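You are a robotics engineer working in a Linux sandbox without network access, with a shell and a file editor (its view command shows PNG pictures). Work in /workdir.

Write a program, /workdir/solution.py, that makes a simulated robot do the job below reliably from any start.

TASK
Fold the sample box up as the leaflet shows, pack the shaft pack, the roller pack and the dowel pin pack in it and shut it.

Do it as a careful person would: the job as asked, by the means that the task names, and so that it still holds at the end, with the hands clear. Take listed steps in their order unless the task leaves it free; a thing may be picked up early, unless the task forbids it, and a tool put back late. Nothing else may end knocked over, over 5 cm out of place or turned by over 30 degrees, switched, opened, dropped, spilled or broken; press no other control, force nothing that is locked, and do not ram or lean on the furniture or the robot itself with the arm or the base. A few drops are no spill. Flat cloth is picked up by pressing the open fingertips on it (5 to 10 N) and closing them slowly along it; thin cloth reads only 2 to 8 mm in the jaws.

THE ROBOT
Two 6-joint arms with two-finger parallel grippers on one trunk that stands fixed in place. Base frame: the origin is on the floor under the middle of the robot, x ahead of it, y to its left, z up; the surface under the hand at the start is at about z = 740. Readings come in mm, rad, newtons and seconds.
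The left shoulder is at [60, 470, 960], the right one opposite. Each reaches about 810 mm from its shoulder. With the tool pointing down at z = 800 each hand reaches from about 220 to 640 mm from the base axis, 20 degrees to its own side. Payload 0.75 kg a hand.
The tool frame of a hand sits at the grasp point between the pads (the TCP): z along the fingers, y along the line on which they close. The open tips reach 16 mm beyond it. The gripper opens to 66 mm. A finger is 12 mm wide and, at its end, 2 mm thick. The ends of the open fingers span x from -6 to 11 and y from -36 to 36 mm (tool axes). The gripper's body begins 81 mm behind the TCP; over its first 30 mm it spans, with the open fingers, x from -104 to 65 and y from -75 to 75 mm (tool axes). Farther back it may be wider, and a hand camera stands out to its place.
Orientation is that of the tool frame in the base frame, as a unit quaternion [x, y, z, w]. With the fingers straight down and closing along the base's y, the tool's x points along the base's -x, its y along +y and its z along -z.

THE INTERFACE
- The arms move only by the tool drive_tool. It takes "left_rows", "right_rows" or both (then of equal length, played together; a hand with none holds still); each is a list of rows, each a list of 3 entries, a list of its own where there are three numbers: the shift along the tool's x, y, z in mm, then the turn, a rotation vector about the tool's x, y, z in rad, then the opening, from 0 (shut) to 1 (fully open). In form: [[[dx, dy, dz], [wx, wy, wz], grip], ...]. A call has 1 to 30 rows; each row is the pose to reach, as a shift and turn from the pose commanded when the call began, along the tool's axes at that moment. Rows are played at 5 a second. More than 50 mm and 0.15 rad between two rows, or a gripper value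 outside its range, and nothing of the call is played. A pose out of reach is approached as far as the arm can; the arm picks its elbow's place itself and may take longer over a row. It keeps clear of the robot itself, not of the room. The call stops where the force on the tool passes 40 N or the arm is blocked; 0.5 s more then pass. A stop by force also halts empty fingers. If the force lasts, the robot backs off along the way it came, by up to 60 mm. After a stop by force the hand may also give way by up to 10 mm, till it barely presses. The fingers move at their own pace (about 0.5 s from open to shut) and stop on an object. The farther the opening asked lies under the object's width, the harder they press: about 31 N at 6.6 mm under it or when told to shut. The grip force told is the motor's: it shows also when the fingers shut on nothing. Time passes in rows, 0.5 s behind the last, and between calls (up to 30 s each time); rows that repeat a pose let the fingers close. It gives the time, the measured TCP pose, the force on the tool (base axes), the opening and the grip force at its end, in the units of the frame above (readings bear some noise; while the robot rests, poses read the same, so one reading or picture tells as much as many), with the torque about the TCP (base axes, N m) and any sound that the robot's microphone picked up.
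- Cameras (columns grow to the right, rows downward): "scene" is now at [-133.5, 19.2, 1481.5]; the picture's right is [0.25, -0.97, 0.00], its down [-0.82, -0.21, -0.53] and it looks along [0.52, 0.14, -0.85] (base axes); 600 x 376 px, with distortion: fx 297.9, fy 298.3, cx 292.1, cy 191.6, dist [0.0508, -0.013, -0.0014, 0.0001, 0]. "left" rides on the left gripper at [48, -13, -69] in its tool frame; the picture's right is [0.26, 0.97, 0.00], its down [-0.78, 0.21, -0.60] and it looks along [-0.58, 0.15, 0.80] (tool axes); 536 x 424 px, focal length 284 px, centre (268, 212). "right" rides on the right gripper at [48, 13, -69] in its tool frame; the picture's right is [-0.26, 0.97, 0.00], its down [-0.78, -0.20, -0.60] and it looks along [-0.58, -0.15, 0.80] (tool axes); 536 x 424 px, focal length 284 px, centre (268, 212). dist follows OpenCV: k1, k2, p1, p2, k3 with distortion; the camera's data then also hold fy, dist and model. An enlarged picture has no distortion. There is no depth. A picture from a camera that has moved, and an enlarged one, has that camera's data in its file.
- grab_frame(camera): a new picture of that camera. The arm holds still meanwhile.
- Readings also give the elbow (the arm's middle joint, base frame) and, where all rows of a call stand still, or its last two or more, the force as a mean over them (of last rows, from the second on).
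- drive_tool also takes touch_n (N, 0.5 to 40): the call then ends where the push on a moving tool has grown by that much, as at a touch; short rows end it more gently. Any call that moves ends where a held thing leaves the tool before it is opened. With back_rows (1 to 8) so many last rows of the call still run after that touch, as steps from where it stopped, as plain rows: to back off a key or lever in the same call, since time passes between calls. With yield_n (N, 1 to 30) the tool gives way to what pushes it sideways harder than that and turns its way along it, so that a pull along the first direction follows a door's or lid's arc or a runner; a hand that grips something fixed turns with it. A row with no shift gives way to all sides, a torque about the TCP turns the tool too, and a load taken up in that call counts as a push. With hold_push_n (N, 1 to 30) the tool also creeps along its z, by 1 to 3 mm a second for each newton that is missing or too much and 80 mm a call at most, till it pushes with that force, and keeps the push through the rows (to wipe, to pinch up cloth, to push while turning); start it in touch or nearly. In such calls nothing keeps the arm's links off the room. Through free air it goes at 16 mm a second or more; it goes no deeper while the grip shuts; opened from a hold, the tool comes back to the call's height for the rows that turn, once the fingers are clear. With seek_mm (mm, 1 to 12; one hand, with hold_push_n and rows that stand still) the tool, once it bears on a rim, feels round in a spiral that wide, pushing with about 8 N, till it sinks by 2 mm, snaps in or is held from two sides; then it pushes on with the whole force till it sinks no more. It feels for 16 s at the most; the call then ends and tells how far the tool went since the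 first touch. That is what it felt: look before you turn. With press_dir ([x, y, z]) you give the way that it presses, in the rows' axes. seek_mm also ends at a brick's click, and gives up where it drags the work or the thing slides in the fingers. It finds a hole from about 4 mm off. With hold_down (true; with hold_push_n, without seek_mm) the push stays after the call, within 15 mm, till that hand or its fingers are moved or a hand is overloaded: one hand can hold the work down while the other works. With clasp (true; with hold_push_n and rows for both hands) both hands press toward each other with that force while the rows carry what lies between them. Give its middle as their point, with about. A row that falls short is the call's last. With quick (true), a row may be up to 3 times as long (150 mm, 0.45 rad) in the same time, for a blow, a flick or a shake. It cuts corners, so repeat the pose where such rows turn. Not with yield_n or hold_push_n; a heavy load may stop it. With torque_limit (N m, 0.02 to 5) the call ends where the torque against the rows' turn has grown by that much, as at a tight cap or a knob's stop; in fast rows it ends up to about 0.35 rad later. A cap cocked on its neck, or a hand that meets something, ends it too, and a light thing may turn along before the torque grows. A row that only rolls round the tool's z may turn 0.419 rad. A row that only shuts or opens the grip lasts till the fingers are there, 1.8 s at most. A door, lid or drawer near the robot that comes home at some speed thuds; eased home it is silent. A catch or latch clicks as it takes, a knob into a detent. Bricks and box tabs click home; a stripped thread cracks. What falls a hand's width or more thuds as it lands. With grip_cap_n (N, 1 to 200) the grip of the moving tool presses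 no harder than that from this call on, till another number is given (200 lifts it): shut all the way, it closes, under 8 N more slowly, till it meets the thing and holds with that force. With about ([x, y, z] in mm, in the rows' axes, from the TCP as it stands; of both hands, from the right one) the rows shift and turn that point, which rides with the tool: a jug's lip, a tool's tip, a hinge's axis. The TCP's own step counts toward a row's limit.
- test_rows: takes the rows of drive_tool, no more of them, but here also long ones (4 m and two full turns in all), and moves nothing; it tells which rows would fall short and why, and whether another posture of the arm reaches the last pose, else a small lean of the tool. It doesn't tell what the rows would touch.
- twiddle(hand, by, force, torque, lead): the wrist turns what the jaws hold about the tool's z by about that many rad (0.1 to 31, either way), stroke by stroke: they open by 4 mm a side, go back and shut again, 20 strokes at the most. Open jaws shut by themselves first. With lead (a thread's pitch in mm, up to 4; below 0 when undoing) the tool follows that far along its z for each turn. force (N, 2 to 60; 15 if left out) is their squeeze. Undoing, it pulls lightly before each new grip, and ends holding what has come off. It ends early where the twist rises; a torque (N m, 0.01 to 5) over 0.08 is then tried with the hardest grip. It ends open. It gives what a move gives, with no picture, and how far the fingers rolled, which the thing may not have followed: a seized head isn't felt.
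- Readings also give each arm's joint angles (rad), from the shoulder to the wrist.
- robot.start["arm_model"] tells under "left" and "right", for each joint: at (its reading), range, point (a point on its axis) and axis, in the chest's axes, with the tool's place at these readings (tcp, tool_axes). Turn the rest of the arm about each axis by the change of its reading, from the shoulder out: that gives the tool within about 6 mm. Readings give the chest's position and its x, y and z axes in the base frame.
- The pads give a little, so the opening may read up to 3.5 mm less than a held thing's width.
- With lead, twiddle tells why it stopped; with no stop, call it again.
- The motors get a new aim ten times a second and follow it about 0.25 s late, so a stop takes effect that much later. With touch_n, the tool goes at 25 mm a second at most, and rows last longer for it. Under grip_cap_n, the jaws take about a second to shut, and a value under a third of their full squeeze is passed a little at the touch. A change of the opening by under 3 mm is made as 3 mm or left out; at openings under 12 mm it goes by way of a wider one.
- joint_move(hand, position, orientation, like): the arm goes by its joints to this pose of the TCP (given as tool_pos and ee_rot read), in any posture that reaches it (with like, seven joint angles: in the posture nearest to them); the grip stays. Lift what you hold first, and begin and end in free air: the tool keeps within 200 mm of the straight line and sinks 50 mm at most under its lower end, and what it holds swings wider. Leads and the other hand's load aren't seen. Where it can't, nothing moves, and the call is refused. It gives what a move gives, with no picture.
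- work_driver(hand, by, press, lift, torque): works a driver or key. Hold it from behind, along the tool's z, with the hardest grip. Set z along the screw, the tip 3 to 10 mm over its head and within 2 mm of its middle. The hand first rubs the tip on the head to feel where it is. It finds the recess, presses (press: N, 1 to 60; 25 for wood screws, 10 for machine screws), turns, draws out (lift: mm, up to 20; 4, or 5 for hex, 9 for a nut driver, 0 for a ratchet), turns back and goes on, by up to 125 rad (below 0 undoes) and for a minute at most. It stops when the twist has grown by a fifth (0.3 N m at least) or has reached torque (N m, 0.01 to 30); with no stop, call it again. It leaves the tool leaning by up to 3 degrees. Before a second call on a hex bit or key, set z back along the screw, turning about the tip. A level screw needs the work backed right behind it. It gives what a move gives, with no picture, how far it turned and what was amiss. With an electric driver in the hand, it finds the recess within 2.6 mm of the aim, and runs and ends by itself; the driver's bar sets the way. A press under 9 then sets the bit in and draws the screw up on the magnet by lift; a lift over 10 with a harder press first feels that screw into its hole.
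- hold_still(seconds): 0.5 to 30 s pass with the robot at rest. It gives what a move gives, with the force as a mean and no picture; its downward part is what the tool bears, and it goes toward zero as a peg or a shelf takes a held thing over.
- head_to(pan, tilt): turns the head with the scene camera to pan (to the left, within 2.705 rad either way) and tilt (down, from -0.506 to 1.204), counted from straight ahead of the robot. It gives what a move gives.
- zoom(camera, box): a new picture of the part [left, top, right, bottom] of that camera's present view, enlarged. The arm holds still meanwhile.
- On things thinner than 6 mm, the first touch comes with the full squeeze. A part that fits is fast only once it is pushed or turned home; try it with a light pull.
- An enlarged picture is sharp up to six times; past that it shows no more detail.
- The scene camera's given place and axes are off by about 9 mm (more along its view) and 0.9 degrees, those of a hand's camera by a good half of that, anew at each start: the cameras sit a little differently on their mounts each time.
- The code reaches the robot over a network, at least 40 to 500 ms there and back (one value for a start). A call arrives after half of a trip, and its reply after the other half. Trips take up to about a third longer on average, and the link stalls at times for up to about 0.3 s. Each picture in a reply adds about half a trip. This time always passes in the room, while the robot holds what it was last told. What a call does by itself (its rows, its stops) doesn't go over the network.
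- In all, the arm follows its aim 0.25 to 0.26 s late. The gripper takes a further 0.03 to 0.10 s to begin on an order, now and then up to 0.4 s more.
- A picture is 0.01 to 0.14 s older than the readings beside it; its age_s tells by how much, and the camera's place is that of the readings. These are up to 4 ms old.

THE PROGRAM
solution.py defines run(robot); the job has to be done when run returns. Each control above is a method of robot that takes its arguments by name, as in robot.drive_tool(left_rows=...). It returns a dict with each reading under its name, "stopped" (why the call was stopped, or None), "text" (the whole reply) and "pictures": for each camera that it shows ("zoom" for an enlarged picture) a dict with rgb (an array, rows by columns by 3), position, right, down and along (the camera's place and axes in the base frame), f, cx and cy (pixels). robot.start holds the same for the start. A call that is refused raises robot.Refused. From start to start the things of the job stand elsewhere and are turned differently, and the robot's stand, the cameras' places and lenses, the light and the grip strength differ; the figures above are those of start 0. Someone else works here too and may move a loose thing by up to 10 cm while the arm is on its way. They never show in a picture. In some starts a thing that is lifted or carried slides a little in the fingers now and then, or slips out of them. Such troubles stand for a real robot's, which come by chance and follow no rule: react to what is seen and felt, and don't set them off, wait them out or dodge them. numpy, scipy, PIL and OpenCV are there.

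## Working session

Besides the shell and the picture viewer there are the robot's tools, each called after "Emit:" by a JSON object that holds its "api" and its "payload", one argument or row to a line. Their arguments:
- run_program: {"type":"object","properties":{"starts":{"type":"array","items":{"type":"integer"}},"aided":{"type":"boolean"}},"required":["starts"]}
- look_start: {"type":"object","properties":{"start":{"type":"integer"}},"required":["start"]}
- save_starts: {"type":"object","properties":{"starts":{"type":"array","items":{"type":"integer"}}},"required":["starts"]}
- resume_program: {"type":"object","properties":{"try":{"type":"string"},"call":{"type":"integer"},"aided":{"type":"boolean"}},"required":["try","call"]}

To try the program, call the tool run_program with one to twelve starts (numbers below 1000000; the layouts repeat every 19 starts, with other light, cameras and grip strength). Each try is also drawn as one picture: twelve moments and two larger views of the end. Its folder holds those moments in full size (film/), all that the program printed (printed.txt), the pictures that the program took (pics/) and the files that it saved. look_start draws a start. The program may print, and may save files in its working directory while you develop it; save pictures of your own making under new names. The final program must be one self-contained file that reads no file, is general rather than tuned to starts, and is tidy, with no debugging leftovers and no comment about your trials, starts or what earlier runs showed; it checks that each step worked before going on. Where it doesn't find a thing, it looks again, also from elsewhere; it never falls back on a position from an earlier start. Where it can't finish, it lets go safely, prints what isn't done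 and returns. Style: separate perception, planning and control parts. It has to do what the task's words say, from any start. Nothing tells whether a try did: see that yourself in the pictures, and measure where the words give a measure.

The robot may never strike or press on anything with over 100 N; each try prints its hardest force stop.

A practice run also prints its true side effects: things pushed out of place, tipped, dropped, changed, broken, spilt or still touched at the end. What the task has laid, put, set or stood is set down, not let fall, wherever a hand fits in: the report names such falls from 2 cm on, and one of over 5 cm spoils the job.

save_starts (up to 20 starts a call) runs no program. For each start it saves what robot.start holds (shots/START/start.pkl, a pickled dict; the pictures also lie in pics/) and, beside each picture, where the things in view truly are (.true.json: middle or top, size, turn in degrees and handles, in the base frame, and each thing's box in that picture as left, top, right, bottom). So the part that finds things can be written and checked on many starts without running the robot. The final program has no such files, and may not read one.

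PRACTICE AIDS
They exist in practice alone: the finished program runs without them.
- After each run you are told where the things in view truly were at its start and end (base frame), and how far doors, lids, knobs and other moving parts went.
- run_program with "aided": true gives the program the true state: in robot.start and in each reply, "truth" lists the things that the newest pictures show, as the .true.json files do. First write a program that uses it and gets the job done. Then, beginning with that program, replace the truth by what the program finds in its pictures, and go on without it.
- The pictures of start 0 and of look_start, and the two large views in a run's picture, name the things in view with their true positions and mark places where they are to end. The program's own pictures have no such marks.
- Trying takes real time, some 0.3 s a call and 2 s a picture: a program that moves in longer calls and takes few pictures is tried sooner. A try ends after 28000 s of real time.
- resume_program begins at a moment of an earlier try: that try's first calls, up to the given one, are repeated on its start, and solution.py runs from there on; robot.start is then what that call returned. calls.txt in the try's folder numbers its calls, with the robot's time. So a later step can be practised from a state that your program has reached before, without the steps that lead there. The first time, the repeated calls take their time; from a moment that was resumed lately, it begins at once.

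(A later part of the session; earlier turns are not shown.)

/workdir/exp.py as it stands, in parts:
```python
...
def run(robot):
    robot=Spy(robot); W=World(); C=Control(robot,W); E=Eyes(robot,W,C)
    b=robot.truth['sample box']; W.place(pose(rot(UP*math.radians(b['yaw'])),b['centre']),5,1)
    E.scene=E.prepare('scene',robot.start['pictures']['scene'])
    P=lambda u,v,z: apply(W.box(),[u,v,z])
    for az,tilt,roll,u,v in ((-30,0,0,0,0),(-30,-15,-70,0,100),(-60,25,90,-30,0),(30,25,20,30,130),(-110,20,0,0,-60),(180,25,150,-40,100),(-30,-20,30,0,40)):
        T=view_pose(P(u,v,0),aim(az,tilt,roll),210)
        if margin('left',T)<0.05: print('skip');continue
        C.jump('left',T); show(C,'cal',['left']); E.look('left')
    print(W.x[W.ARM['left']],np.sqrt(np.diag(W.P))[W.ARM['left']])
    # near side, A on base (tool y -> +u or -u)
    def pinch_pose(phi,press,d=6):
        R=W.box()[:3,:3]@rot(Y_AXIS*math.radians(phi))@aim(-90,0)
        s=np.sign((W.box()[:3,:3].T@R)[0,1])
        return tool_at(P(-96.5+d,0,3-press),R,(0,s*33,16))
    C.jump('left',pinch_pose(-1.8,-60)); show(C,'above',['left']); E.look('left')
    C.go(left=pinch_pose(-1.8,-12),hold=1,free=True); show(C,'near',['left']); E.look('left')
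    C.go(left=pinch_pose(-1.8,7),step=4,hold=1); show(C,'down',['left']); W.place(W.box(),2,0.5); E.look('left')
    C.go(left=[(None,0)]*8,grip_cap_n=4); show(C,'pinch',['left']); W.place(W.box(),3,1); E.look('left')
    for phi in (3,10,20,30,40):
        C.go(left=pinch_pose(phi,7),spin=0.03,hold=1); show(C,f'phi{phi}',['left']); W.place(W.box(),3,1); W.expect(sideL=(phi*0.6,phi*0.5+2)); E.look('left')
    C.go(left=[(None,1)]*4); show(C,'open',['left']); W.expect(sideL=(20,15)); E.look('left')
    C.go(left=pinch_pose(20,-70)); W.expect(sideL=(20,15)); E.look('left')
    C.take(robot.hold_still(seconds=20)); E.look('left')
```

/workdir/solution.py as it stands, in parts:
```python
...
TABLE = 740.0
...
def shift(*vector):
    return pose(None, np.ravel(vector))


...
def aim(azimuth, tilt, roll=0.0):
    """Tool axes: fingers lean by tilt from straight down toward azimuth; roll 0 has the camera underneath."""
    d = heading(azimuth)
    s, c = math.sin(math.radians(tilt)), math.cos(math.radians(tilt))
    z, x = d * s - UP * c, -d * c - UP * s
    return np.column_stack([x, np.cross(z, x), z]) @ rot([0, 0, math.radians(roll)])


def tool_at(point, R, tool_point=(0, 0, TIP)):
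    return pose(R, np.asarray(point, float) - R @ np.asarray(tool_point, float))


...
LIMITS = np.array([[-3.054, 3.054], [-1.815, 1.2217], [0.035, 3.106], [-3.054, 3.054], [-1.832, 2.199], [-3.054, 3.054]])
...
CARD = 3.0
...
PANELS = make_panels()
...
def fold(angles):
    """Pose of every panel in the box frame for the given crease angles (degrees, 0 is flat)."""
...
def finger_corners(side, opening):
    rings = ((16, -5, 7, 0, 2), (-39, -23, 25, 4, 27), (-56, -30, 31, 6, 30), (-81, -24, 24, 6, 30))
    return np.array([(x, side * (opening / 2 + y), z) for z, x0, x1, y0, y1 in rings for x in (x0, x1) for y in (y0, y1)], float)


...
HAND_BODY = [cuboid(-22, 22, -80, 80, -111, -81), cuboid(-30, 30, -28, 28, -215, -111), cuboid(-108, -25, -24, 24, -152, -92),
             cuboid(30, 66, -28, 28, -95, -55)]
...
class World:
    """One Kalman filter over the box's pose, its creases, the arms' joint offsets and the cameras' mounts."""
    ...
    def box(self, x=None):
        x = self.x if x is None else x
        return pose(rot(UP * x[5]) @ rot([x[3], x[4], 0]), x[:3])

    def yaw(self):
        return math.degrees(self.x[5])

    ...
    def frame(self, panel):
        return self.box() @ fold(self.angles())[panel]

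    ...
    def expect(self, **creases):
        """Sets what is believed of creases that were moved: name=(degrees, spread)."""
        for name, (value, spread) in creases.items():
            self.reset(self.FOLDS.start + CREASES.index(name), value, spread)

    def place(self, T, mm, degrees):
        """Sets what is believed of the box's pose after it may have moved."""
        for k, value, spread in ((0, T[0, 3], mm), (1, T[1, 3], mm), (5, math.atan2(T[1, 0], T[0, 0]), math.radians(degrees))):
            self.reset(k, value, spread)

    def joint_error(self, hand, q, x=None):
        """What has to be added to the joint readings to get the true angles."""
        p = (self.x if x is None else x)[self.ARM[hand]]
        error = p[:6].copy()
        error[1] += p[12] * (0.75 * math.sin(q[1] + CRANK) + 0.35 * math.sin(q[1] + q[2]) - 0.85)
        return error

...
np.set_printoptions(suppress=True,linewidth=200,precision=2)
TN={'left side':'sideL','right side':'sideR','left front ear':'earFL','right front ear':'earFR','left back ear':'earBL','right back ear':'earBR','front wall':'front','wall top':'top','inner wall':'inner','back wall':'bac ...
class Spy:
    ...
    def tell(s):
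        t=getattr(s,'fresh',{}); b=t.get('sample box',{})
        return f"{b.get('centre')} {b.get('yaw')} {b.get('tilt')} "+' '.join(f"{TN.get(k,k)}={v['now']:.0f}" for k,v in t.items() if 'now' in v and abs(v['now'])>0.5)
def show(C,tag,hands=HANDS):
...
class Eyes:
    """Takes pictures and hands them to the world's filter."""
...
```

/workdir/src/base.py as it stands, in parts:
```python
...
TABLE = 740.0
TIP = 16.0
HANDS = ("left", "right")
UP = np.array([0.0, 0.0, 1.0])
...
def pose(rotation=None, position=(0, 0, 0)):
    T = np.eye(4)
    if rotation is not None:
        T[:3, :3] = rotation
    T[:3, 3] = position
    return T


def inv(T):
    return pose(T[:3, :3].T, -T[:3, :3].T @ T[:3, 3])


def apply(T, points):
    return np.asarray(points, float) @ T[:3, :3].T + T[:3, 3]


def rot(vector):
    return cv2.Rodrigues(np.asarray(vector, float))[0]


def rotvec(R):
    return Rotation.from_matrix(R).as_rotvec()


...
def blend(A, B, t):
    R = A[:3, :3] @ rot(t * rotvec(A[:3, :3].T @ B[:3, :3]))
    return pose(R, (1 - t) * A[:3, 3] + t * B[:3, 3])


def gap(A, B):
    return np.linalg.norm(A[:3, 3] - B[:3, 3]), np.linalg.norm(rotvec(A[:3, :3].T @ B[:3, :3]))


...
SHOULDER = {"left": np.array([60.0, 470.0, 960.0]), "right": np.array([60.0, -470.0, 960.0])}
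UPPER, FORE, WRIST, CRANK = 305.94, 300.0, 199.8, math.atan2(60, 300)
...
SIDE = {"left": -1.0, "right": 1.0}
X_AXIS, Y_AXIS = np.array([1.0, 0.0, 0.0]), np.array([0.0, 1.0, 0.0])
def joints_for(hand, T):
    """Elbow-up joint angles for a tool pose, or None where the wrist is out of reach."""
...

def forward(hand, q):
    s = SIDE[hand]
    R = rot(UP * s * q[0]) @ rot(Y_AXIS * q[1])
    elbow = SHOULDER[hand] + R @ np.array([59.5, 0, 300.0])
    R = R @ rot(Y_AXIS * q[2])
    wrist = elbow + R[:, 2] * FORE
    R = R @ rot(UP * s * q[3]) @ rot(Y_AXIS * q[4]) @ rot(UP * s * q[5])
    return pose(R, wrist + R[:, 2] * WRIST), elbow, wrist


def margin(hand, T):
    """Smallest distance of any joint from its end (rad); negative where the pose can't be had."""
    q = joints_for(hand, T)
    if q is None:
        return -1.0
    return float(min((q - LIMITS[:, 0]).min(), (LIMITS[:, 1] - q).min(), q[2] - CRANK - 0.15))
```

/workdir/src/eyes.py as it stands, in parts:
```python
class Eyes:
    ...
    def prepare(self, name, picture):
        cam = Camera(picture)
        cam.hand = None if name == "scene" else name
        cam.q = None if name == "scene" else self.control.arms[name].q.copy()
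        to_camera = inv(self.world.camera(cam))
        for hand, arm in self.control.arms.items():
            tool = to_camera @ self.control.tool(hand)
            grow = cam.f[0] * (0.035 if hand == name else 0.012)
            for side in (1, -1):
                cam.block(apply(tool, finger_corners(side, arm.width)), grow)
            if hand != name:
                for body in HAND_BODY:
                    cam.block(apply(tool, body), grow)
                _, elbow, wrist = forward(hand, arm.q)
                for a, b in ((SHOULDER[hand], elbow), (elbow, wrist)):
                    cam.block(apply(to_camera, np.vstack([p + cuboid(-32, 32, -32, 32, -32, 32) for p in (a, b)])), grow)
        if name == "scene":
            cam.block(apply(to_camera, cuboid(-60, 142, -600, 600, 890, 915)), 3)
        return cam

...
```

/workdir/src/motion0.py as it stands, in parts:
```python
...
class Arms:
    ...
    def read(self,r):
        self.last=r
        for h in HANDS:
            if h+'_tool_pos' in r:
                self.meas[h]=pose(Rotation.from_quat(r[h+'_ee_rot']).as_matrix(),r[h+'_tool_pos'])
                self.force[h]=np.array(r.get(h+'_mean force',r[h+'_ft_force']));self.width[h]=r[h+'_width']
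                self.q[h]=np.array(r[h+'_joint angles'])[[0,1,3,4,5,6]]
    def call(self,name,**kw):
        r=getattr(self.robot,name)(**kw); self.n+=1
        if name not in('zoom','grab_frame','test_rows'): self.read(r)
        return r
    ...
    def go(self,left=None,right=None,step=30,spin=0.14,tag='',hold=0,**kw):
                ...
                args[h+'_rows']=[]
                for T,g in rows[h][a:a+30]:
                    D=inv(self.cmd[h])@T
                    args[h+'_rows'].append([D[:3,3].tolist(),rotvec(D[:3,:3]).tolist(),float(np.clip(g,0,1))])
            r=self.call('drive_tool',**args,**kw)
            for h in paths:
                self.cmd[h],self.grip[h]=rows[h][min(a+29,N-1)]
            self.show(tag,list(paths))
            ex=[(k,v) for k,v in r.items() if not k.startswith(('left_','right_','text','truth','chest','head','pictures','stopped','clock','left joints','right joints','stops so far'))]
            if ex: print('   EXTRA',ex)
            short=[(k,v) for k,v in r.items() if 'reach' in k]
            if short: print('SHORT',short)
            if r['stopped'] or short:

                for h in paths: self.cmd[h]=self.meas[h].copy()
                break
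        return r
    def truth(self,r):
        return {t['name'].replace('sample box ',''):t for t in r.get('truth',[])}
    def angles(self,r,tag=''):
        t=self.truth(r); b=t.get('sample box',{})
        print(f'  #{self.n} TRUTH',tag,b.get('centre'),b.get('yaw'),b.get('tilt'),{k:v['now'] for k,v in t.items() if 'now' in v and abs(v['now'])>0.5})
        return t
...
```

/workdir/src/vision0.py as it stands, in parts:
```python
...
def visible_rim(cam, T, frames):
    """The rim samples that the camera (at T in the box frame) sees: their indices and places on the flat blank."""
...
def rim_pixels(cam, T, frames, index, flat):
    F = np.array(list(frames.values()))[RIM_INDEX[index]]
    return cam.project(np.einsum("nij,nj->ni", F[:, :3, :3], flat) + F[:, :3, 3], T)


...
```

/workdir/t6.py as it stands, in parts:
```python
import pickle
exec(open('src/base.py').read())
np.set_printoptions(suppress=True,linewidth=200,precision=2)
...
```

```bash
cd /workdir
python3 - <<'E'
import re
s=open('src/base.py').read()
a=s.index('def forward(');b=s.index('def margin(')
s=s[:a]+'''def forward(hand, q):
    """The tool's pose, and a point and an axis for each joint."""
    s = SIDE[hand]
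    R, p, points, axes = np.eye(3), SHOULDER[hand], [], []
    links = ((0, 0, 0), (59.5, 0, 300.0), (0, 0, FORE), (0, 0, 0), (0, 0, 0), (0, 0, WRIST))
    for angle, axis, link in zip(q, (UP * s, Y_AXIS, Y_AXIS, UP * s, Y_AXIS, UP * s), links):
        points.append(p)
        axes.append(R @ axis)
        R = R @ rot(axis * angle)
        p = p + R @ link
    return pose(R, p), np.array(points), np.array(axes)


def levers(hand, q, tool_point):
    """Joint torques (N m) per newton along x, y and z at a point of the tool."""
    T, points, axes = forward(hand, q)
    return np.cross(axes, apply(T, tool_point) - points) / 1000


'''+s[b:]
open('src/base.py','w').write(s)
s=open('src/eyes.py').read()
s=s.replace("_, elbow, wrist = forward(hand, arm.q)","elbow, wrist = forward(hand, arm.q)[1][2:4]")
open('src/eyes.py','w').write(s)
E
cat > src/control.py <<'E'


class Stopped(Exception):
    """A move ended early: a force stop, or a pose out of reach."""


STIFFNESS = np.array([43.0, 265.0, 227.0, 10.4, 37.0, 10.4])


class Step:
    """A point of a path: the tool's pose, the opening (mm) and the force (N) it exerts at a tool point. None keeps what was."""

    def __init__(self, pose=None, width=None, force=None, at=None):
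        self.pose, self.width, self.force, self.at = pose, width, force, at

    def after(self, before):
        return Step(*(b if a is None else a for a, b in zip(vars(self).values(), vars(before).values())))

    def toward(self, other, t):
        force, at = ((1 - t) * np.asarray(a, float) + t * np.asarray(b, float) for a, b in ((self.force, other.force), (self.at, other.at)))
        return Step(blend(self.pose, other.pose, t), other.width, force, at)


def joints_near(hand, T, near):
    """Of the two wrist postures for a pose, the one nearer to the given joint angles."""
    q = joints_for(hand, T)
    if q is None:
        return None
    other = q * [1, 1, 1, 1, -1, 1] - np.array([0, 0, 0, 1, 0, 1]) * np.copysign(math.pi, q)
    return min((q, other), key=lambda c: np.abs(c - near)[3:].sum())


def lag(q, way):
    """How far the joints rest from their command, by friction and weight, after moving this way (-1 to 1 each)."""
    shoulder, elbow = 0.75 * math.sin(q[1] + CRANK) + 0.35 * math.sin(q[1] + q[2]) - 0.85, 0.0
    rising = np.array([-0.11, 0.22, 0.05, -0.12, -0.13, -0.05])
    falling = np.array([0.11, 1.62, 0.80, 0.12, 0.15, 0.05])
    return np.radians(rising * (1 + way) + falling * (1 - way)) / 2


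class Arm:
    """What is known of one arm: its readings and its last command."""

    def __init__(self, hand):
        self.hand = hand
        self.way, self.trim = np.zeros(6), np.zeros(6)
        self.q = self.read = self.width = self.force = self.command = self.step = self.wanted = self.driven = None

    def take(self, reply):
        h = self.hand
        self.q = np.delete(np.array(reply[h + "_joint angles"], float), 2)
        self.read = pose(forward(h, self.q)[0][:3, :3], reply[h + "_tool_pos"])
        self.width = reply[h + "_width"]
        self.force = np.array(reply.get(h + "_mean force", reply[h + "_ft_force"]))


class Control:
    """Moves the hands along true poses, making up for joint offsets, friction and the joints' give."""

    def __init__(self, robot, world):
        self.robot, self.world = robot, world
        self.arms = {h: Arm(h) for h in HANDS}
        self.take(robot.start)
        for hand in HANDS:
            self.restart(hand, OPEN)

    def take(self, reply):
        self.reply = reply
        for arm in self.arms.values():
            arm.take(reply)

    def restart(self, hand, width):
        """Takes the measured pose for the commanded one, as the robot does after a stop."""
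        arm = self.arms[hand]
        arm.command, arm.wanted, arm.driven, arm.trim = arm.read.copy(), arm.q.copy(), arm.q.copy(), np.zeros(6)
        arm.step = Step(self.tool(hand), width, np.zeros(3), (0, 0, TIP))

    def tool(self, hand):
        arm = self.arms[hand]
        return self.world.tool(hand, arm.q, arm.read)

    def goal(self, hand):
        return self.arms[hand].step.pose

    def miss(self, hand):
        """How far the fingertips are from where they should be."""
        return apply(self.tool(hand), (0, 0, TIP)) - apply(self.goal(hand), (0, 0, TIP))

    def readings_for(self, hand, T, near=None):
        q = joints_for(hand, T) if near is None else joints_near(hand, T, near)
        if q is None:
            raise Stopped(f"the {hand} hand can't reach {np.round(T[:3, 3])}")
        return q - self.world.joint_error(hand, q)

    def jump(self, hand, T):
        """Goes to a pose by the joints, through free air."""
        arm = self.arms[hand]
        q = self.readings_for(hand, T)
        way = np.clip((q - arm.q) / 0.01, -1, 1)
        C = forward(hand, q - lag(q, way))[0]
        self.take(self.robot.joint_move(hand=hand, position=C[:3, 3].tolist(), like=np.insert(q, 2, 0).tolist(),
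                                        orientation=Rotation.from_matrix(C[:3, :3]).as_quat().tolist()))
        arm.command, arm.wanted, arm.driven, arm.way, arm.trim = C, q, q, way, np.zeros(6)
        arm.step = Step(T, force=np.zeros(3)).after(arm.step)

    def go(self, hand, *path, **options):
        self.play({hand: path}, **options)

    def settle(self, hand, within=1.5, tries=3):
        """Adds to the command what the joints fall short by, until the fingertips are in place."""
        arm = self.arms[hand]
        for _ in range(tries):
            if np.linalg.norm(self.miss(hand)) < within:
                break
            error = self.readings_for(hand, self.goal(hand), arm.q) - arm.q
            clear = np.abs(error) > math.radians(0.06)
            arm.trim = arm.trim + error * clear
            arm.way = np.where(clear, np.sign(error), arm.way)
            self.go(hand, Step(), hold=1, trimmed=True)

    def play(self, paths, step=30.0, spin=0.11, hold=0, trimmed=False, **options):
        """Plays paths (poses or Steps) for one hand or both; step and spin are the most that a row moves."""
        rows = self.rows(paths, step, spin, hold, trimmed)
        for first in range(0, len(next(iter(rows.values()))), 30):
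            chunk = {h: r[first:first + 30] for h, r in rows.items()}
            arguments = {}
            for h, part in chunk.items():
                moves = [(inv(self.arms[h].command) @ row["command"], row["step"].width / OPEN) for row in part]
                arguments[h + "_rows"] = [[D[:3, 3].tolist(), rotvec(D[:3, :3]).tolist(), float(g)] for D, g in moves]
            self.take(self.robot.drive_tool(**arguments, **options))
            for h, part in chunk.items():
                vars(self.arms[h]).update(part[-1])
            trouble = self.reply["stopped"] or next((v for k, v in self.reply.items() if "out of reach" in k), None)
            if trouble:
                for h in chunk:
                    self.restart(h, self.arms[h].step.width)
                raise Stopped(trouble)

    def rows(self, paths, step, spin, hold, trimmed):
        now = {h: self.arms[h].step for h in paths}
        dense = {h: [] for h in paths}
        for i in range(max(len(p) for p in paths.values())):
            entries = {h: p[min(i, len(p) - 1)] for h, p in paths.items()}
            then = {h: (e if isinstance(e, Step) else Step(e)).after(now[h]) for h, e in entries.items()}
            sizes = [(*gap(now[h].pose, then[h].pose), np.linalg.norm(np.subtract(now[h].force, then[h].force))) for h in paths]
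            count = max(1, math.ceil(np.max(np.array(sizes) / (step, spin, 5.0)) - 1e-6))
            for h in paths:
                dense[h] += [now[h].toward(then[h], k / count) for k in range(1, count + 1)]
            now = then
        rows = {h: [] for h in paths}
        for h in paths:
            arm = self.arms[h]
            q, last, way = arm.wanted, arm.driven, arm.way
            for k, s in enumerate(dense[h] + dense[h][-1:] * hold):
                q = self.readings_for(h, s.pose, q)
                trim = arm.trim * (1.0 if trimmed else max(0.0, 1 - (k + 1) / min(3, len(dense[h]))))
                driven = q + levers(h, q, s.at) @ s.force / STIFFNESS
                way = np.clip(way + (driven - last) / math.radians(0.08), -1, 1)
                rows[h].append(dict(command=forward(h, driven + trim - lag(q, way))[0], step=s, wanted=q, driven=driven, way=way, trim=trim))
                last = driven
        return rows
E
sed -i 's/^TIP = 16.0/TIP, OPEN = 16.0, 66.0/' src/base.py
cat > src/dev.py <<'E'
import pickle, time, builtins, base64, zlib, traceback
_f=open('log.txt','w')
def print(*a,**k): builtins.print(*a,**k,file=_f,flush=True)
np.set_printoptions(suppress=True,linewidth=200,precision=2)
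TN={'left side':'sideL','right side':'sideR','left front ear':'earFL','right front ear':'earFR','left back ear':'earBL','right back ear':'earBR','front wall':'front','wall top':'top','inner wall':'inner','back wall':'back','lid':'lid','lid flap':'flap','left lid wing':'wingL','right lid wing':'wingR'}
class Spy:
    def __init__(s,robot): s.r=robot; s.n=0; s.start=robot.start; s.Refused=robot.Refused; s.truth={}; s.note(robot.start)
    def note(s,r):
        if r.get('truth') and r.get('pictures'):
            s.fresh={t['name'].replace('sample box ',''):t for t in r['truth']}; s.truth.update(s.fresh)
    def __getattr__(s,name):
        def f(**kw):
            try: r=getattr(s.r,name)(**kw)
            finally: s.n+=1
            s.note(r)
            ex=[(k,v) for k,v in r.items() if not k.startswith(('left_','right_','text','truth','chest','head','pictures','stopped','clock','left joints','right joints','stops so far','taken'))]
            if r.get('stopped'): ex.append(r['stopped'])
            if ex and name not in('zoom','test_rows'): print('   EXTRA',s.n,ex)
            return r
        return f
    def tell(s):
        t=getattr(s,'fresh',{}); b=t.get('sample box',{})
        return f"{b.get('centre')} {b.get('yaw')} {b.get('tilt')} "+' '.join(f"{TN.get(k,k)}={v['now']:.0f}" for k,v in t.items() if 'now' in v and abs(v['now'])>0.5)
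def felt(C,h):
    a=C.arms[h]; qc=joints_near(h,a.command,a.q)
    tau=(qc+lag(a.q,a.way)-a.q)*STIFFNESS; w=1/np.array([0.12,1.5,1.0,0.03,0.1,0.03])
    return np.linalg.lstsq(levers(h,a.q,a.step.at)*w[:,None],tau*w,rcond=None)[0]
def show(C,tag,*hands):
    for h in hands or HANDS:
        a=C.arms[h];T=C.tool(h);Bi=inv(C.world.box());R=Bi[:3,:3]
        w=np.degrees(rotvec(T[:3,:3]@C.goal(h)[:3,:3].T))
        print(f"#{C.robot.n} {tag} {h[0]} t={C.reply['clock']} tip={np.round(apply(Bi@T,[0,0,TIP]),1)} d={np.round(R@C.miss(h),1)} a={np.round(R@w,1)} F={np.round(R@a.force,0)} f={np.round(R@felt(C,h),1)} w={a.width} g={C.reply[h+'_grasp_force']}")
LAGS=[]
def _logged(fn,kind):
    def g(self,*a,**k):
        fn(self,*a,**k)
        for h in ([a[0]] if kind=='jump' else a[0]):
            m=self.arms[h]; LAGS.append((self.robot.n,kind,h,joints_near(h,m.command,m.q),m.q,m.way,m.wanted,m.step.force,m.force,m.trim))
    return g
Control.jump=_logged(Control.jump,'jump'); Control.play=_logged(Control.play,'play')
def draw_fit(cam,T,angles,name=None,up=1):
    im=cv2.resize(cam.rgb,None,fx=up,fy=up,interpolation=cv2.INTER_CUBIC).copy()
    fr=fold(angles); idx,flat=visible_rim(cam,T,fr)
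    for p in rim_pixels(cam,T,fr,idx,flat): cv2.circle(im,tuple(np.round((p+0.5)*up-0.5).astype(int).tolist()),1,(0,255,0),-1)
    cs,_=cv2.findContours(cv2.resize(cam.blocked,None,fx=up,fy=up),cv2.RETR_LIST,cv2.CHAIN_APPROX_SIMPLE); cv2.drawContours(im,cs,-1,(255,0,0),1)
    if name: cv2.imwrite(name,im[:,:,::-1])
    return im
def tile(ims,name,cols=3,scale=1):
    h=max(i.shape[0] for i in ims);w=max(i.shape[1] for i in ims)
    ims=[np.pad(i,((0,h-i.shape[0]),(0,w-i.shape[1]),(0,0))) for i in ims]
    while len(ims)%cols: ims.append(0*ims[0])
    W=np.vstack([np.hstack(ims[i:i+cols]) for i in range(0,len(ims),cols)])
    cv2.imwrite(name,cv2.resize(W,None,fx=scale,fy=scale,interpolation=cv2.INTER_AREA)[:,:,::-1])
def _plain(o):
    if isinstance(o,Step): return ('Step',vars(o))
    return o
def checkpoint(J,name):
    C=J.control
    st=dict(n=C.robot.n,name=name,world=dict(vars(J.world)),arms={h:{k:_plain(v) for k,v in vars(a).items()} for h,a in C.arms.items()},memo=J.memo)
    pickle.dump(st,open(f'ck_{name}.pkl','wb')); pickle.dump(LAGS,open('lags.pkl','wb')); print(f'== checkpoint {name} call {C.robot.n} t={C.reply.get("clock")}')
def restore(J,blob):
    st=pickle.loads(zlib.decompress(base64.b64decode(blob))); C=J.control
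    vars(J.world).update(st['world']); C.robot.n=st['n']; J.memo=st['memo']
    for h,d in st['arms'].items():
        d['step']=Step(**d['step'][1]); vars(C.arms[h]).update(d)
    return st['name']
def run_stages(robot,stages):
    J=Job(Spy(robot)); done=restore(J,RESUME) if RESUME else None
    try:
        for f in stages:
            if done:
                if f.__name__==done: done=None
                continue
            f(J); checkpoint(J,f.__name__)
    except Exception:
        print(traceback.format_exc()); show(J.control,'fail'); pickle.dump(LAGS,open('lags.pkl','wb'))
E
cat > mk <<'E'
#!/usr/bin/env python3
"""mk exp.py [run-number stage]: builds solution.py (with a checkpoint embedded for resume_program)"""
import sys,glob,base64,zlib,pickle,subprocess,os
os.chdir('/workdir')
blob=None
if len(sys.argv)>2:
    f=glob.glob(f'runs/{int(sys.argv[2]):03d}_*/ck_{sys.argv[3]}.pkl'); f=[x for x in f if len(sys.argv)<5 or f'start{sys.argv[4]}/' in x][0]
    raw=open(f,'rb').read(); blob=base64.b64encode(zlib.compress(raw)).decode(); print('resume',os.path.dirname(f),'call',pickle.loads(raw)['n'])
parts=['base','model','vision','control','eyes','plan','job','dev']
src=''.join(open(f'src/{p}.py').read() for p in parts if os.path.exists(f'src/{p}.py'))+f'RESUME={blob!r}\n'+open(sys.argv[1]).read()
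open('solution.py','w').write(src); compile(src,'solution.py','exec'); subprocess.run('date')
E
cat runs/011_start8/calls.txt | head -8; rm src/motion0.py src/vision0.py
```

```text
1 1.5 s joint_move
2 1.7 s grab_frame
3 3.7 s joint_move
4 3.9 s grab_frame
5 8.0 s joint_move
6 8.2 s grab_frame
7 12.6 s joint_move
8 12.9 s grab_frame
```

```bash
cd /workdir && cat > src/plan.py <<'E'


WORK = (365.0, 60.0, 4.0)


def view_pose(target, R, height):
    """Tool pose with these axes whose camera looks at the target from this height above it."""
    look = R @ np.array([-0.58, 0, 0.8])
    return tool_at(target - look * height / -look[2], R, (48, 0, -69))


def raised(T, mm):
    return shift(0, 0, mm) @ T


def backed(T, mm):
    return T @ shift(0, 0, -mm)


def crease_frame(panel, along):
    """Frame on a crease of the flat blank, this far from its middle: x toward the free edge, z up."""
    p = PANELS[panel]
    out = np.cross(UP, p.axis)
    out = out * np.sign(out[:2] @ (p.outline.mean(0) - p.crease[:2]))
    return pose(np.column_stack([out, np.cross(UP, out), UP]), p.crease + np.abs(np.cross(UP, out)) * along)


def reach_of(panel):
    """Distance from a panel's crease to its free edge."""
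    return float(apply(inv(crease_frame(panel, 0)), np.pad(PANELS[panel].outline, ((0, 0), (0, 1))))[:, 0].max())


def spoke(degrees):
    """Direction of a panel folded by this angle, in its crease frame."""
    return np.array([math.cos(math.radians(degrees)), 0.0, math.sin(math.radians(degrees))])


class Fork:
    """The open hand astride a crease: the inner finger toward the base, the outer one toward the free edge."""

    def __init__(self, frame, R):
        self.frame, self.R = frame, frame[:3, :3].T @ R
        self.side = np.sign(self.R[0, 1])

    def finger(self, which, width=OPEN):
        """Tool point of the inner (-1) or the outer (1) fingertip."""
        return np.array([0, which * self.side * width / 2, TIP])

    def pose(self, which, point, tilt=0.0, width=OPEN):
        """Tool pose with that fingertip at a point of the crease frame, turned about the crease by tilt."""
        return self.frame @ tool_at(point, rot(-Y_AXIS * math.radians(tilt)) @ self.R, self.finger(which, width))

    def direction(self, vector):
        return self.frame[:3, :3] @ vector


def pinch_lift_path(fork, length, inset, angle, press):
    """Turns the hand about the inner fingertip while the outer one carries the free edge up."""
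    anchor = np.array([-inset, 0, CARD / 2])
    path = []
    for a in np.linspace(0, angle, 7)[1:]:
        span = length * spoke(a) - spoke(a + 90) - anchor
        width = np.linalg.norm(span)
        tilt = math.degrees(math.atan2(span[2], span[0]))
        path.append(Step(fork.pose(-1, anchor + UP * 2 * spoke(tilt)[2], tilt, width), force=-press * UP, at=fork.finger(-1, width)))
    return path


def push_point(length, angle, depth):
    """Where an upright fingertip has to be for a panel to lean on it at this angle."""
    edge = length * spoke(angle) - CARD / 2 * spoke(angle + 90)
    height = edge[2] - depth
    x = edge[0] - 0.1 * depth
    if angle > 80:
        x = max(x, (height * spoke(angle)[0] + CARD / 2) / spoke(angle)[2])
    return np.array([x, 0, height])


def push_over_path(fork, length, start, end, force, depth=12.0):
    """The outer finger follows the free edge round the crease."""
    angles = np.linspace(start, end, max(2, int(abs(end - start) / 10) + 2))
    return [Step(fork.pose(1, push_point(length, a, depth)), force=fork.direction(force * (spoke(max(a, 70) + 90) if a > start else 0 * UP)), at=fork.finger(1))
            for a in angles]
E
cat > src/job.py <<'E'


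class Job:
    def __init__(self, robot):
        self.robot, self.world, self.memo = robot, World(), {}
        self.control = Control(robot, self.world)
        self.eyes = Eyes(robot, self.world, self.control)

    def at(self, u, v, z):
        return apply(self.world.box(), (u, v, z))

    def axes(self, azimuth, tilt=0.0, roll=0.0):
        return aim(azimuth + self.world.yaw(), tilt, roll)

    def moved(self, mm, degrees):
        self.world.place(self.world.box(), mm, degrees)

    def press_base(self, hand, u, v, R, force):
        """Sets both open fingertips on the base and presses."""
        C = self.control
        corner = 6 * abs(R[2, 0]) + abs(R[2, 1])
        T = tool_at(self.at(u, v, CARD + corner), R)
        C.jump(hand, raised(T, 85))
        C.go(hand, Step(raised(T, 12), OPEN))
        C.settle(hand)
        C.go(hand, T, Step(force=-force * UP, at=(0, 0, TIP)), step=6, hold=1)
        show(C, 'press', hand)

    def lift_off(self, hand, mm=85):
        C = self.control
        C.go(hand, Step(force=np.zeros(3)), raised(C.goal(hand), 10), raised(C.goal(hand), mm))

    def fork(self, panel, along, R):
        parent = self.world.frame(PANELS[panel].parent)
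        return Fork(parent @ crease_frame(panel, along), R)

    def pinch_lift(self, hand, panel, fork, angle=45, press=10):
        C, length = self.control, reach_of(panel)
        inset = min(OPEN - length - 3, 12)
        T = fork.pose(-1, (-inset, 0, CARD / 2), -2.0)
        C.jump(hand, raised(T, 85))
        C.go(hand, Step(raised(T, 10), OPEN))
        C.settle(hand)
        show(C, 'above', hand)
        C.go(hand, T, Step(force=-press * UP, at=fork.finger(-1)), step=5, hold=1)
        show(C, 'down', hand)
        C.go(hand, Step(width=0), hold=5, grip_cap_n=3)
        show(C, 'pinched', hand)
        width = C.arms[hand].width
        inset = -apply(inv(fork.frame) @ C.tool(hand), fork.finger(-1, width))[0]
        print('inset', inset)
        C.go(hand, *pinch_lift_path(fork, length, inset, angle, press), spin=0.06, hold=1)
        show(C, 'lifted', hand)
        self.world.expect(**{panel: (angle, 15)})
E
cat > exp.py <<'E'
def calib(J):
    W,C,E,robot=J.world,J.control,J.eyes,J.robot
    b=robot.truth['sample box']; W.place(pose(rot(UP*math.radians(b['yaw'])),b['centre']),5,1)
    C.jump('right',tool_at([330,-300,950],aim(30,0)))
    for az,tilt,roll,u,v in ((-30,0,0,40,0),(-30,-15,-70,40,100),(-60,25,90,0,0),(20,10,20,100,130),(-110,20,0,30,-60),(-30,-20,30,40,40)):
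        T=view_pose(J.at(u,v,0),aim(az,tilt,roll),210)
        if margin('left',T)<0.05 or T[0,3]<260: print('skip',az,T[:3,3]);continue
        C.jump('left',T); E.look('left')
    C.jump('left',tool_at([330,330,950],aim(-30,0)))
    for az,tilt,roll,u,v in ((30,0,0,60,-80),(30,-15,70,60,-100),(60,25,-90,0,-100),(110,20,0,30,0),(60,30,20,70,30),(70,0,0,40,-60)):
        T=view_pose(J.at(u,v,0),aim(az,tilt,roll),200)
        if margin('right',T)<0.05 or T[0,3]<260: print('skip',az,T[:3,3]);continue
        C.jump('right',T); E.look('right')
    C.jump('right',tool_at([360,-250,950],aim(70,20)))
    for h in HANDS: print(W.x[W.ARM[h]],np.sqrt(np.diag(W.P))[W.ARM[h]])
def drag(J):
    W,C,E=J.world,J.control,J.eyes
    goal=pose(rot(UP*math.radians(WORK[2])),[WORK[0],WORK[1],TABLE])
    J.press_base('left',0,40,J.axes(-90),5)
    J.moved(3,1);E.look('left')
    grip=inv(W.box())@C.goal('left')
    C.go('left',goal@grip,step=10,spin=0.04,hold=2); show(C,'dragged','left')
    W.place(C.tool('left')@inv(grip),8,4);E.look('left')
    C.settle('left');show(C,'settled','left')
    J.lift_off('left',100);W.place(goal,10,4);E.look('left')
    C.jump('left',view_pose(J.at(0,0,0),J.axes(-90,0),220));E.look('left')
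def hold(J):
    J.press_base('right',0,-58,J.axes(90,35),15)
    J.moved(2,0.5);J.eyes.look('left');J.eyes.look('right')
def side(J,panel,ends):
    W,C,E=J.world,J.control,J.eyes
    fork=J.fork(panel,25,J.axes(90))
    J.pinch_lift('left',panel,fork); J.moved(1,0.3);E.look('right')
    C.go('left',Step(width=OPEN,force=np.zeros(3)),hold=2,grip_cap_n=200)
    W.expect(**{panel:(28,15)});E.look('right')
    for end in ends:
        a=W.angles()[panel]
        start=fork.pose(1,push_point(53,a,12)+[8,0,0])
        C.go('left',start)
        C.go('left',*push_over_path(fork,53,a,end,1.2),step=8,hold=1);show(C,f'push{end}','left')
        C.settle('left');show(C,'settled','left');W.expect(**{panel:(end,8)});E.look('right')
        C.go('left',*[Step(s.pose,force=np.zeros(3)) for s in push_over_path(fork,53,end,max(end-40,35),0)],step=8,hold=1)
        W.expect(**{panel:(end-18,10)});E.look('right')
    J.lift_off('left',60)
def side1(J): side(J,'sideR',(60,90,105))
def side2(J): side(J,'sideL',(110,))
def run(robot): run_stages(robot,[calib,drag,hold,side1,side2])
E
cat > dry.py <<'E'
"""dry run of solution.py: ideal arms, reports joint margins and clearances per call"""
import sys,os,pickle,json,glob
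import numpy as np
from scipy.spatial import cKDTree
os.makedirs('/tmp/dry',exist_ok=True); src=open('/workdir/solution.py').read(); os.chdir('/tmp/dry')
G={};exec(compile(src,'solution.py','exec'),G);globals().update({k:v for k,v in G.items() if k not in('print','__name__')})
S=int(sys.argv[1]) if len(sys.argv)>1 else 10
start=pickle.load(open(f'/workdir/shots/{S}/start.pkl','rb'))
start['truth']=json.load(open(f'/workdir/shots/{S}/pics/000_scene.true.json'))['things']
def surf(c,n=7):
    t=np.linspace(0,1,n);a,b,d=np.meshgrid(t,t,t,indexing='ij');m=(a%1==0)|(b%1==0)|(d%1==0);a,b,d=a[m],b[m],d[m]
    c=c.reshape(2,2,2,3);return sum(c[i,j,k]*((a if i else 1-a)*(b if j else 1-b)*(d if k else 1-d))[:,None] for i in(0,1) for j in(0,1) for k in(0,1))
BODY=np.vstack([surf(b,9) for b in HAND_BODY])
def fingers(w): return np.vstack([surf(finger_corners(s,w)[4*k:4*k+8],8) for s in(1,-1) for k in range(3)])
def links(h,q):
    p=forward(h,q)[1];t=np.linspace(0,1,15)[:,None]
    return np.vstack([p[1]+(p[2]-p[1])*t,p[2]+(p[3]-p[2])*t])
def card_dist(W,pts):
    out={};fr=fold(W.angles())
    for n,p in PANELS.items():
        q=apply(inv(W.box()@fr[n]),pts);a=(q[:,:2]@p.normals.T-p.offsets).max(1);b=np.abs(q[:,2]-1.5)-1.5
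        out[n]=np.where((a<0)&(b<0),np.maximum(a,b),np.hypot(np.maximum(a,0),np.maximum(b,0))).min()
    return out
def check(C,states,tag):
    rep={}
    def low(k,v): rep[k]=min(rep.get(k,1e9),v)
    for st in states:
        P={}
        for h in HANDS:
            a=C.arms[h];q,w=st.get(h,(a.q,a.width));T=C.world.tool(h,q,forward(h,q)[0]);P[h]=(apply(T,BODY),apply(T,fingers(w)),links(h,q))
            if h in st:
                low('margin',100*min((q-LIMITS[:,0]).min(),(LIMITS[:,1]-q).min(),q[2]-CRANK-0.15));low('pitch',np.degrees(abs(q[4])))
                low('table',P[h][0][:,2].min()-TABLE);low('xmin',P[h][0][:,0].min()-142);low('xmax',620-(P[h][0][:,0]-0.7*(P[h][0][:,2]-TABLE)).max()-100)
                for n,d in card_dist(C.world,P[h][0]).items(): low('body-'+n,d)
                for n,d in card_dist(C.world,P[h][1]).items(): low('fing-'+n,d+6)
        A,B=[np.vstack(P[h][:2]) for h in HANDS]
        low('hands',cKDTree(A).query(B)[0].min()-10);low('arms',min(cKDTree(P['left'][2]).query(B)[0].min(),cKDTree(P['right'][2]).query(A)[0].min())-45)
    bad={k:int(round(v-6*k.startswith('fing')+10*(k=='hands'))) for k,v in rep.items() if v<12}
    f=sys._getframe(2)
    while f.f_code.co_name in('go','settle','g'): f=f.f_back
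    if bad: print(f'{f.f_code.co_name}:{f.f_lineno}',tag,bad)
class R:
    Refused=Exception
    def __init__(s): s.start=start
    def __getattr__(s,n): return lambda **k: dict(start,stopped=None,pictures={})
CLK=[0]
def setarm(C,h,q,w):
    a=C.arms[h];a.q=q.copy();a.read=forward(h,q)[0];a.width=w
def play(C,paths,step=30.0,spin=0.11,hold=0,trimmed=False,**o):
    rows=C.rows(paths,step,spin,hold,trimmed);n=len(next(iter(rows.values())));CLK[0]+=n*0.2+0.9
    W={h:(lambda r:max(r['step'].width,55 if 'grip_cap_n' in o or (C.arms[h].width==55) else 0) if r['step'].width==0 and ('grip_cap_n' in o or C.arms[h].width==55) else r['step'].width) for h in rows}
    for h in rows:
        Cs=[C.arms[h].command]+[r['command'] for r in rows[h]]
        g=np.array([gap(a,b) for a,b in zip(Cs,Cs[1:])]).max(0)
        if g[0]>50 or g[1]>0.15: print('ROW TOO LONG',g)
    check(C,[{h:(rows[h][i]['wanted'],W[h](rows[h][i])) for h in rows} for i in range(n)],'go '+'+'.join(rows))
    for h in rows: vars(C.arms[h]).update(rows[h][-1]);setarm(C,h,rows[h][-1]['wanted'],W[h](rows[h][-1]))
def jump(C,h,T):
    a=C.arms[h];q=C.readings_for(h,T);CLK[0]+=3
    check(C,[{h:(a.q+(q-a.q)*t,a.width)} for t in np.linspace(0,1,12)],'jump '+h)
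    a.command,a.wanted,a.driven=forward(h,q)[0],q,q;a.step=Step(T,force=np.zeros(3)).after(a.step);setarm(C,h,q,a.width)
Control.play,Control.jump=play,jump
Control.take=(lambda old: lambda s,r: old(s,r) if not hasattr(s,'reply') else None)(Control.take)
Eyes.look=lambda s,*a,**k: {'score':1,'panels':{n:(9,9) for n in PANELS}}
G['show']=lambda *a:None;G['DRY']=True
G['print']=lambda *a,**k: print(*a) if isinstance(a[0],str) and a[0].startswith(('==','Trace','skip','!')) else None
G['run'](R());print('sim s',round(CLK[0]))
E
./mk exp.py && python3 dry.py
```

```text
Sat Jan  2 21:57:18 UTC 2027
skip 30 [346.65  69.46 869.1 ]
skip 60 [ 182.93 -137.26  902.8 ]
== checkpoint calib call 0 t=0.0
press_base:794 go left {'fing-base': 0}
drag:921 go left {'fing-base': 0}
lift_off:799 go left {'fing-base': 0}
== checkpoint drag call 0 t=0.0
press_base:794 go right {'fing-base': 0}
== checkpoint hold call 0 t=0.0
pinch_lift:813 go left {'fing-base': 0, 'fing-sideR': 3}
pinch_lift:815 go left {'fing-base': 0, 'fing-sideR': -1}
pinch_lift:820 go left {'margin': -6, 'fing-base': 0, 'fing-sideR': 2}
side:933 go left {'margin': 11, 'fing-base': -1}
side:938 go left {'margin': -8, 'fing-base': -1, 'fing-sideR': 4}
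side:939 go left {'fing-sideR': 0}
side:941 go left {'fing-sideR': 1}
side:939 go left {'fing-sideR': -1, 'hands': 13}
side:941 go left {'fing-sideR': 0, 'hands': 13}
side:939 go left {'fing-sideR': 0, 'hands': 3}
side:941 go left {'fing-sideR': 0, 'hands': 3}
== checkpoint side1 call 0 t=0.0
pinch_lift:809 jump left {'hands': 0}
pinch_lift:813 go left {'fing-base': 0, 'fing-sideL': 3}
pinch_lift:815 go left {'fing-base': 0, 'fing-sideL': -1}
pinch_lift:820 go left {'fing-base': 0, 'fing-sideL': 1}
side:933 go left {'fing-base': -1}
side:938 go left {'fing-base': -1, 'fing-sideL': 4}
side:939 go left {'fing-sideL': -1, 'hands': 1}
side:941 go left {'fing-sideL': 0, 'hands': 1}
== checkpoint side2 call 0 t=0.0
sim s 119
```

```bash
cd /workdir && sed -i 's/fork=J.fork(panel,25,J.axes(90))/fork=J.fork(panel,40,J.axes(-90,15))/; s/J.press_base(.right.,0,-58,J.axes(90,35),15)/J.press_base("right",0,-60,J.axes(90,40),15)/; s/((30,0,0,60,-80),(30,-15,70,60,-100),(60,25,-90,0,-100),/((30,10,0,60,-100),(30,-15,70,60,-100),(60,25,-90,90,-100),/' exp.py && python3 - <<'E'
s=open('/workdir/src/plan.py').read()
s=s.replace('''        return np.array([0, which * self.side * width / 2, TIP])''','''        return np.array([6 * np.sign(round(-self.R[2, 0], 2)), which * self.side * width / 2, TIP])''')
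open('/workdir/src/plan.py','w').write(s)
E
./mk exp.py && python3 dry.py
```

```text
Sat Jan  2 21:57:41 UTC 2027
skip 30 [346.65  69.46 869.1 ]
skip 60 [ 182.93 -137.26  902.8 ]
== checkpoint calib call 0 t=0.0
press_base:794 go left {'fing-base': 0}
drag:921 go left {'fing-base': 0}
lift_off:799 go left {'fing-base': 0}
== checkpoint drag call 0 t=0.0
press_base:794 go right {'fing-base': 0}
== checkpoint hold call 0 t=0.0
pinch_lift:813 go left {'fing-base': 0, 'fing-sideR': 3}
pinch_lift:815 go left {'fing-base': 0, 'fing-sideR': -1}
pinch_lift:820 go left {'fing-base': 0, 'fing-sideR': 1, 'hands': 13}
side:933 go left {'fing-base': -1, 'hands': 13}
side:938 go left {'fing-base': -1, 'fing-sideR': 4, 'hands': 13}
side:939 go left {'fing-sideR': -1}
side:941 go left {'fing-sideR': 0}
side:939 go left {'fing-sideR': -1}
side:941 go left {'fing-sideR': 0}
side:939 go left {'fing-sideR': -1, 'hands': 16}
side:941 go left {'fing-sideR': 0, 'hands': 16}
== checkpoint side1 call 0 t=0.0
pinch_lift:813 go left {'fing-base': 0, 'fing-sideL': 3}
pinch_lift:815 go left {'fing-base': 0, 'fing-sideL': -1}
pinch_lift:820 go left {'fing-base': 0, 'fing-sideL': 1, 'hands': 13}
side:933 go left {'fing-base': -1, 'hands': 13}
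side:938 go left {'fing-base': -1, 'fing-sideL': 4, 'hands': 13}
side:939 go left {'fing-sideL': -1, 'hands': 14}
side:941 go left {'fing-sideL': 0, 'hands': 14}
== checkpoint side2 call 0 t=0.0
sim s 119
```

```bash
cd /workdir && sed -i 's/fork=J.fork(panel,40,/fork=J.fork(panel,50,/' exp.py && ./mk exp.py
```

```text
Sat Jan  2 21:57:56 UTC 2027
```

Emit:
{"api": "run_program", "payload": {
  "starts": [10],
  "aided": true
}}

```text
start 10: the program ran to its end; ended at 102 s after 75 calls; force stops 0; side effects: samples is still touched; picture: runs/012_start10/film.png
truly, at the start (base frame, mm): sample box middle [347.0, 102.0, 741.0], turned -10.0 degrees; shaft pack middle [576.0, -216.0, 752.0], turned 97.0 degrees; sample box inside top [348.0, 104.0, 743.0], turned -10.0 degrees; roller pack middle [481.0, -209.0, 754.0], turned 160.0 degrees; dowel pin pack middle [258.0, -245.0, 750.0], turned -124.0 degrees; sample box back wall middle [366.0, 209.0, 741.0], turned to -0.0 degrees (shut 90.0, open 0.0); sample box left side middle [226.0, 124.0, 741.0], turned to 0.0 degrees (shut 90.0, open 0.0); sample box front wall middle [328.0, -4.0, 741.0], turned to -0.0 degrees (shut 90.0, open 0.0); sample box right side middle [469.0, 81.0, 741.0], turned to 0.0 degrees (shut 90.0, open 0.0); sample box left back ear middle [245.0, 229.0, 741.0], turned to 0.0 degrees (shut 90.0, open 0.0); sample box wall top middle [323.0, -34.0, 741.0], turned to -0.0 degrees (shut 90.0, open 0.0); sample box left front ear middle [207.0, 18.0, 741.0], turned to -0.0 degrees (shut 90.0, open 0.0); sample box right back ear middle [487.0, 187.0, 741.0], turned to 0.0 degrees (shut 90.0, open 0.0); sample box inner wall middle [318.0, -63.0, 741.0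], turned to -0.0 degrees (shut 90.0, open 0.0); sample box right front ear middle [450.0, -25.0, 741.0], turned to -0.0 degrees (shut 90.0, open 0.0); sample box lid middle [384.0, 310.0, 741.0], turned to 0.0 degrees (shut 90.0, open 0.0)
truly, at the end (base frame, mm): sample box middle [357.0, 71.0, 741.0], turned -9.0 degrees; shaft pack middle [576.0, -216.0, 752.0], turned 97.0 degrees; sample box inside top [357.0, 73.0, 743.0], turned -9.0 degrees; roller pack middle [481.0, -209.0, 754.0], turned 160.0 degrees; dowel pin pack middle [258.0, -245.0, 750.0], turned -124.0 degrees; sample box front wall middle [340.0, -36.0, 742.0], turned to 0.0 degrees (shut 90.0, open 0.0); sample box wall top middle [335.0, -66.0, 742.0], turned to -0.0 degrees (shut 90.0, open 0.0); sample box left side middle [235.0, 90.0, 742.0], turned to 0.0 degrees (shut 90.0, open 0.0); sample box left back ear middle [252.0, 197.0, 742.0], turned to 0.0 degrees (shut 90.0, open 0.0); sample box inner wall middle [330.0, -95.0, 742.0], turned to -0.0 degrees (shut 90.0, open 0.0); sample box right front ear middle [461.0, -55.0, 742.0], turned to 0.0 degrees (shut 90.0, open 0.0); sample box left front ear middle [218.0, -16.0, 742.0], turned to 0.0 degrees (shut 90.0, open 0.0); sample box right side middle [478.0, 51.0, 741.0], turned to 0.0 degrees (shut 90.0, open 0.0); sample box back wall middle [374.0, 178.0, 741.0], turned to -0.0 degrees (shut 90.0, open 0.0); sample box left lid wing middle [280.0, 301.0, 742.0], turned to 0.0 degrees (shut 90.0, open 0.0); sample box lid middle [390.0, 280.0, 741.0], turned to 0.0 degrees (shut 90.0, open 0.0)
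truly, parts that move: sample box back wall turns from 90 (shut) to 0 (open) degrees: -0 at the start, -0 to -0 on the way, -0 at the end; sample box left side turns from 90 (shut) to 0 (open) degrees: 0 at the start, 0 to 0 on the way, 0 at the end; sample box front wall turns from 90 (shut) to 0 (open) degrees: -0 at the start, -0 to -0 on the way, 0 at the end; sample box right side turns from 90 (shut) to 0 (open) degrees: 0 at the start, 0 to 0 on the way, 0 at the end; sample box left back ear turns from 90 (shut) to 0 (open) degrees: 0 at the start, 0 to 0 on the way, 0 at the end; sample box wall top turns from 90 (shut) to 0 (open) degrees: -0 at the start, -0 to -0 on the way, -0 at the end; sample box left front ear turns from 90 (shut) to 0 (open) degrees: -0 at the start, -0 to -0 on the way, 0 at the end; sample box right back ear turns from 90 (shut) to 0 (open) degrees: 0 at the start, 0 to 0 on the way, 0 at the end
```

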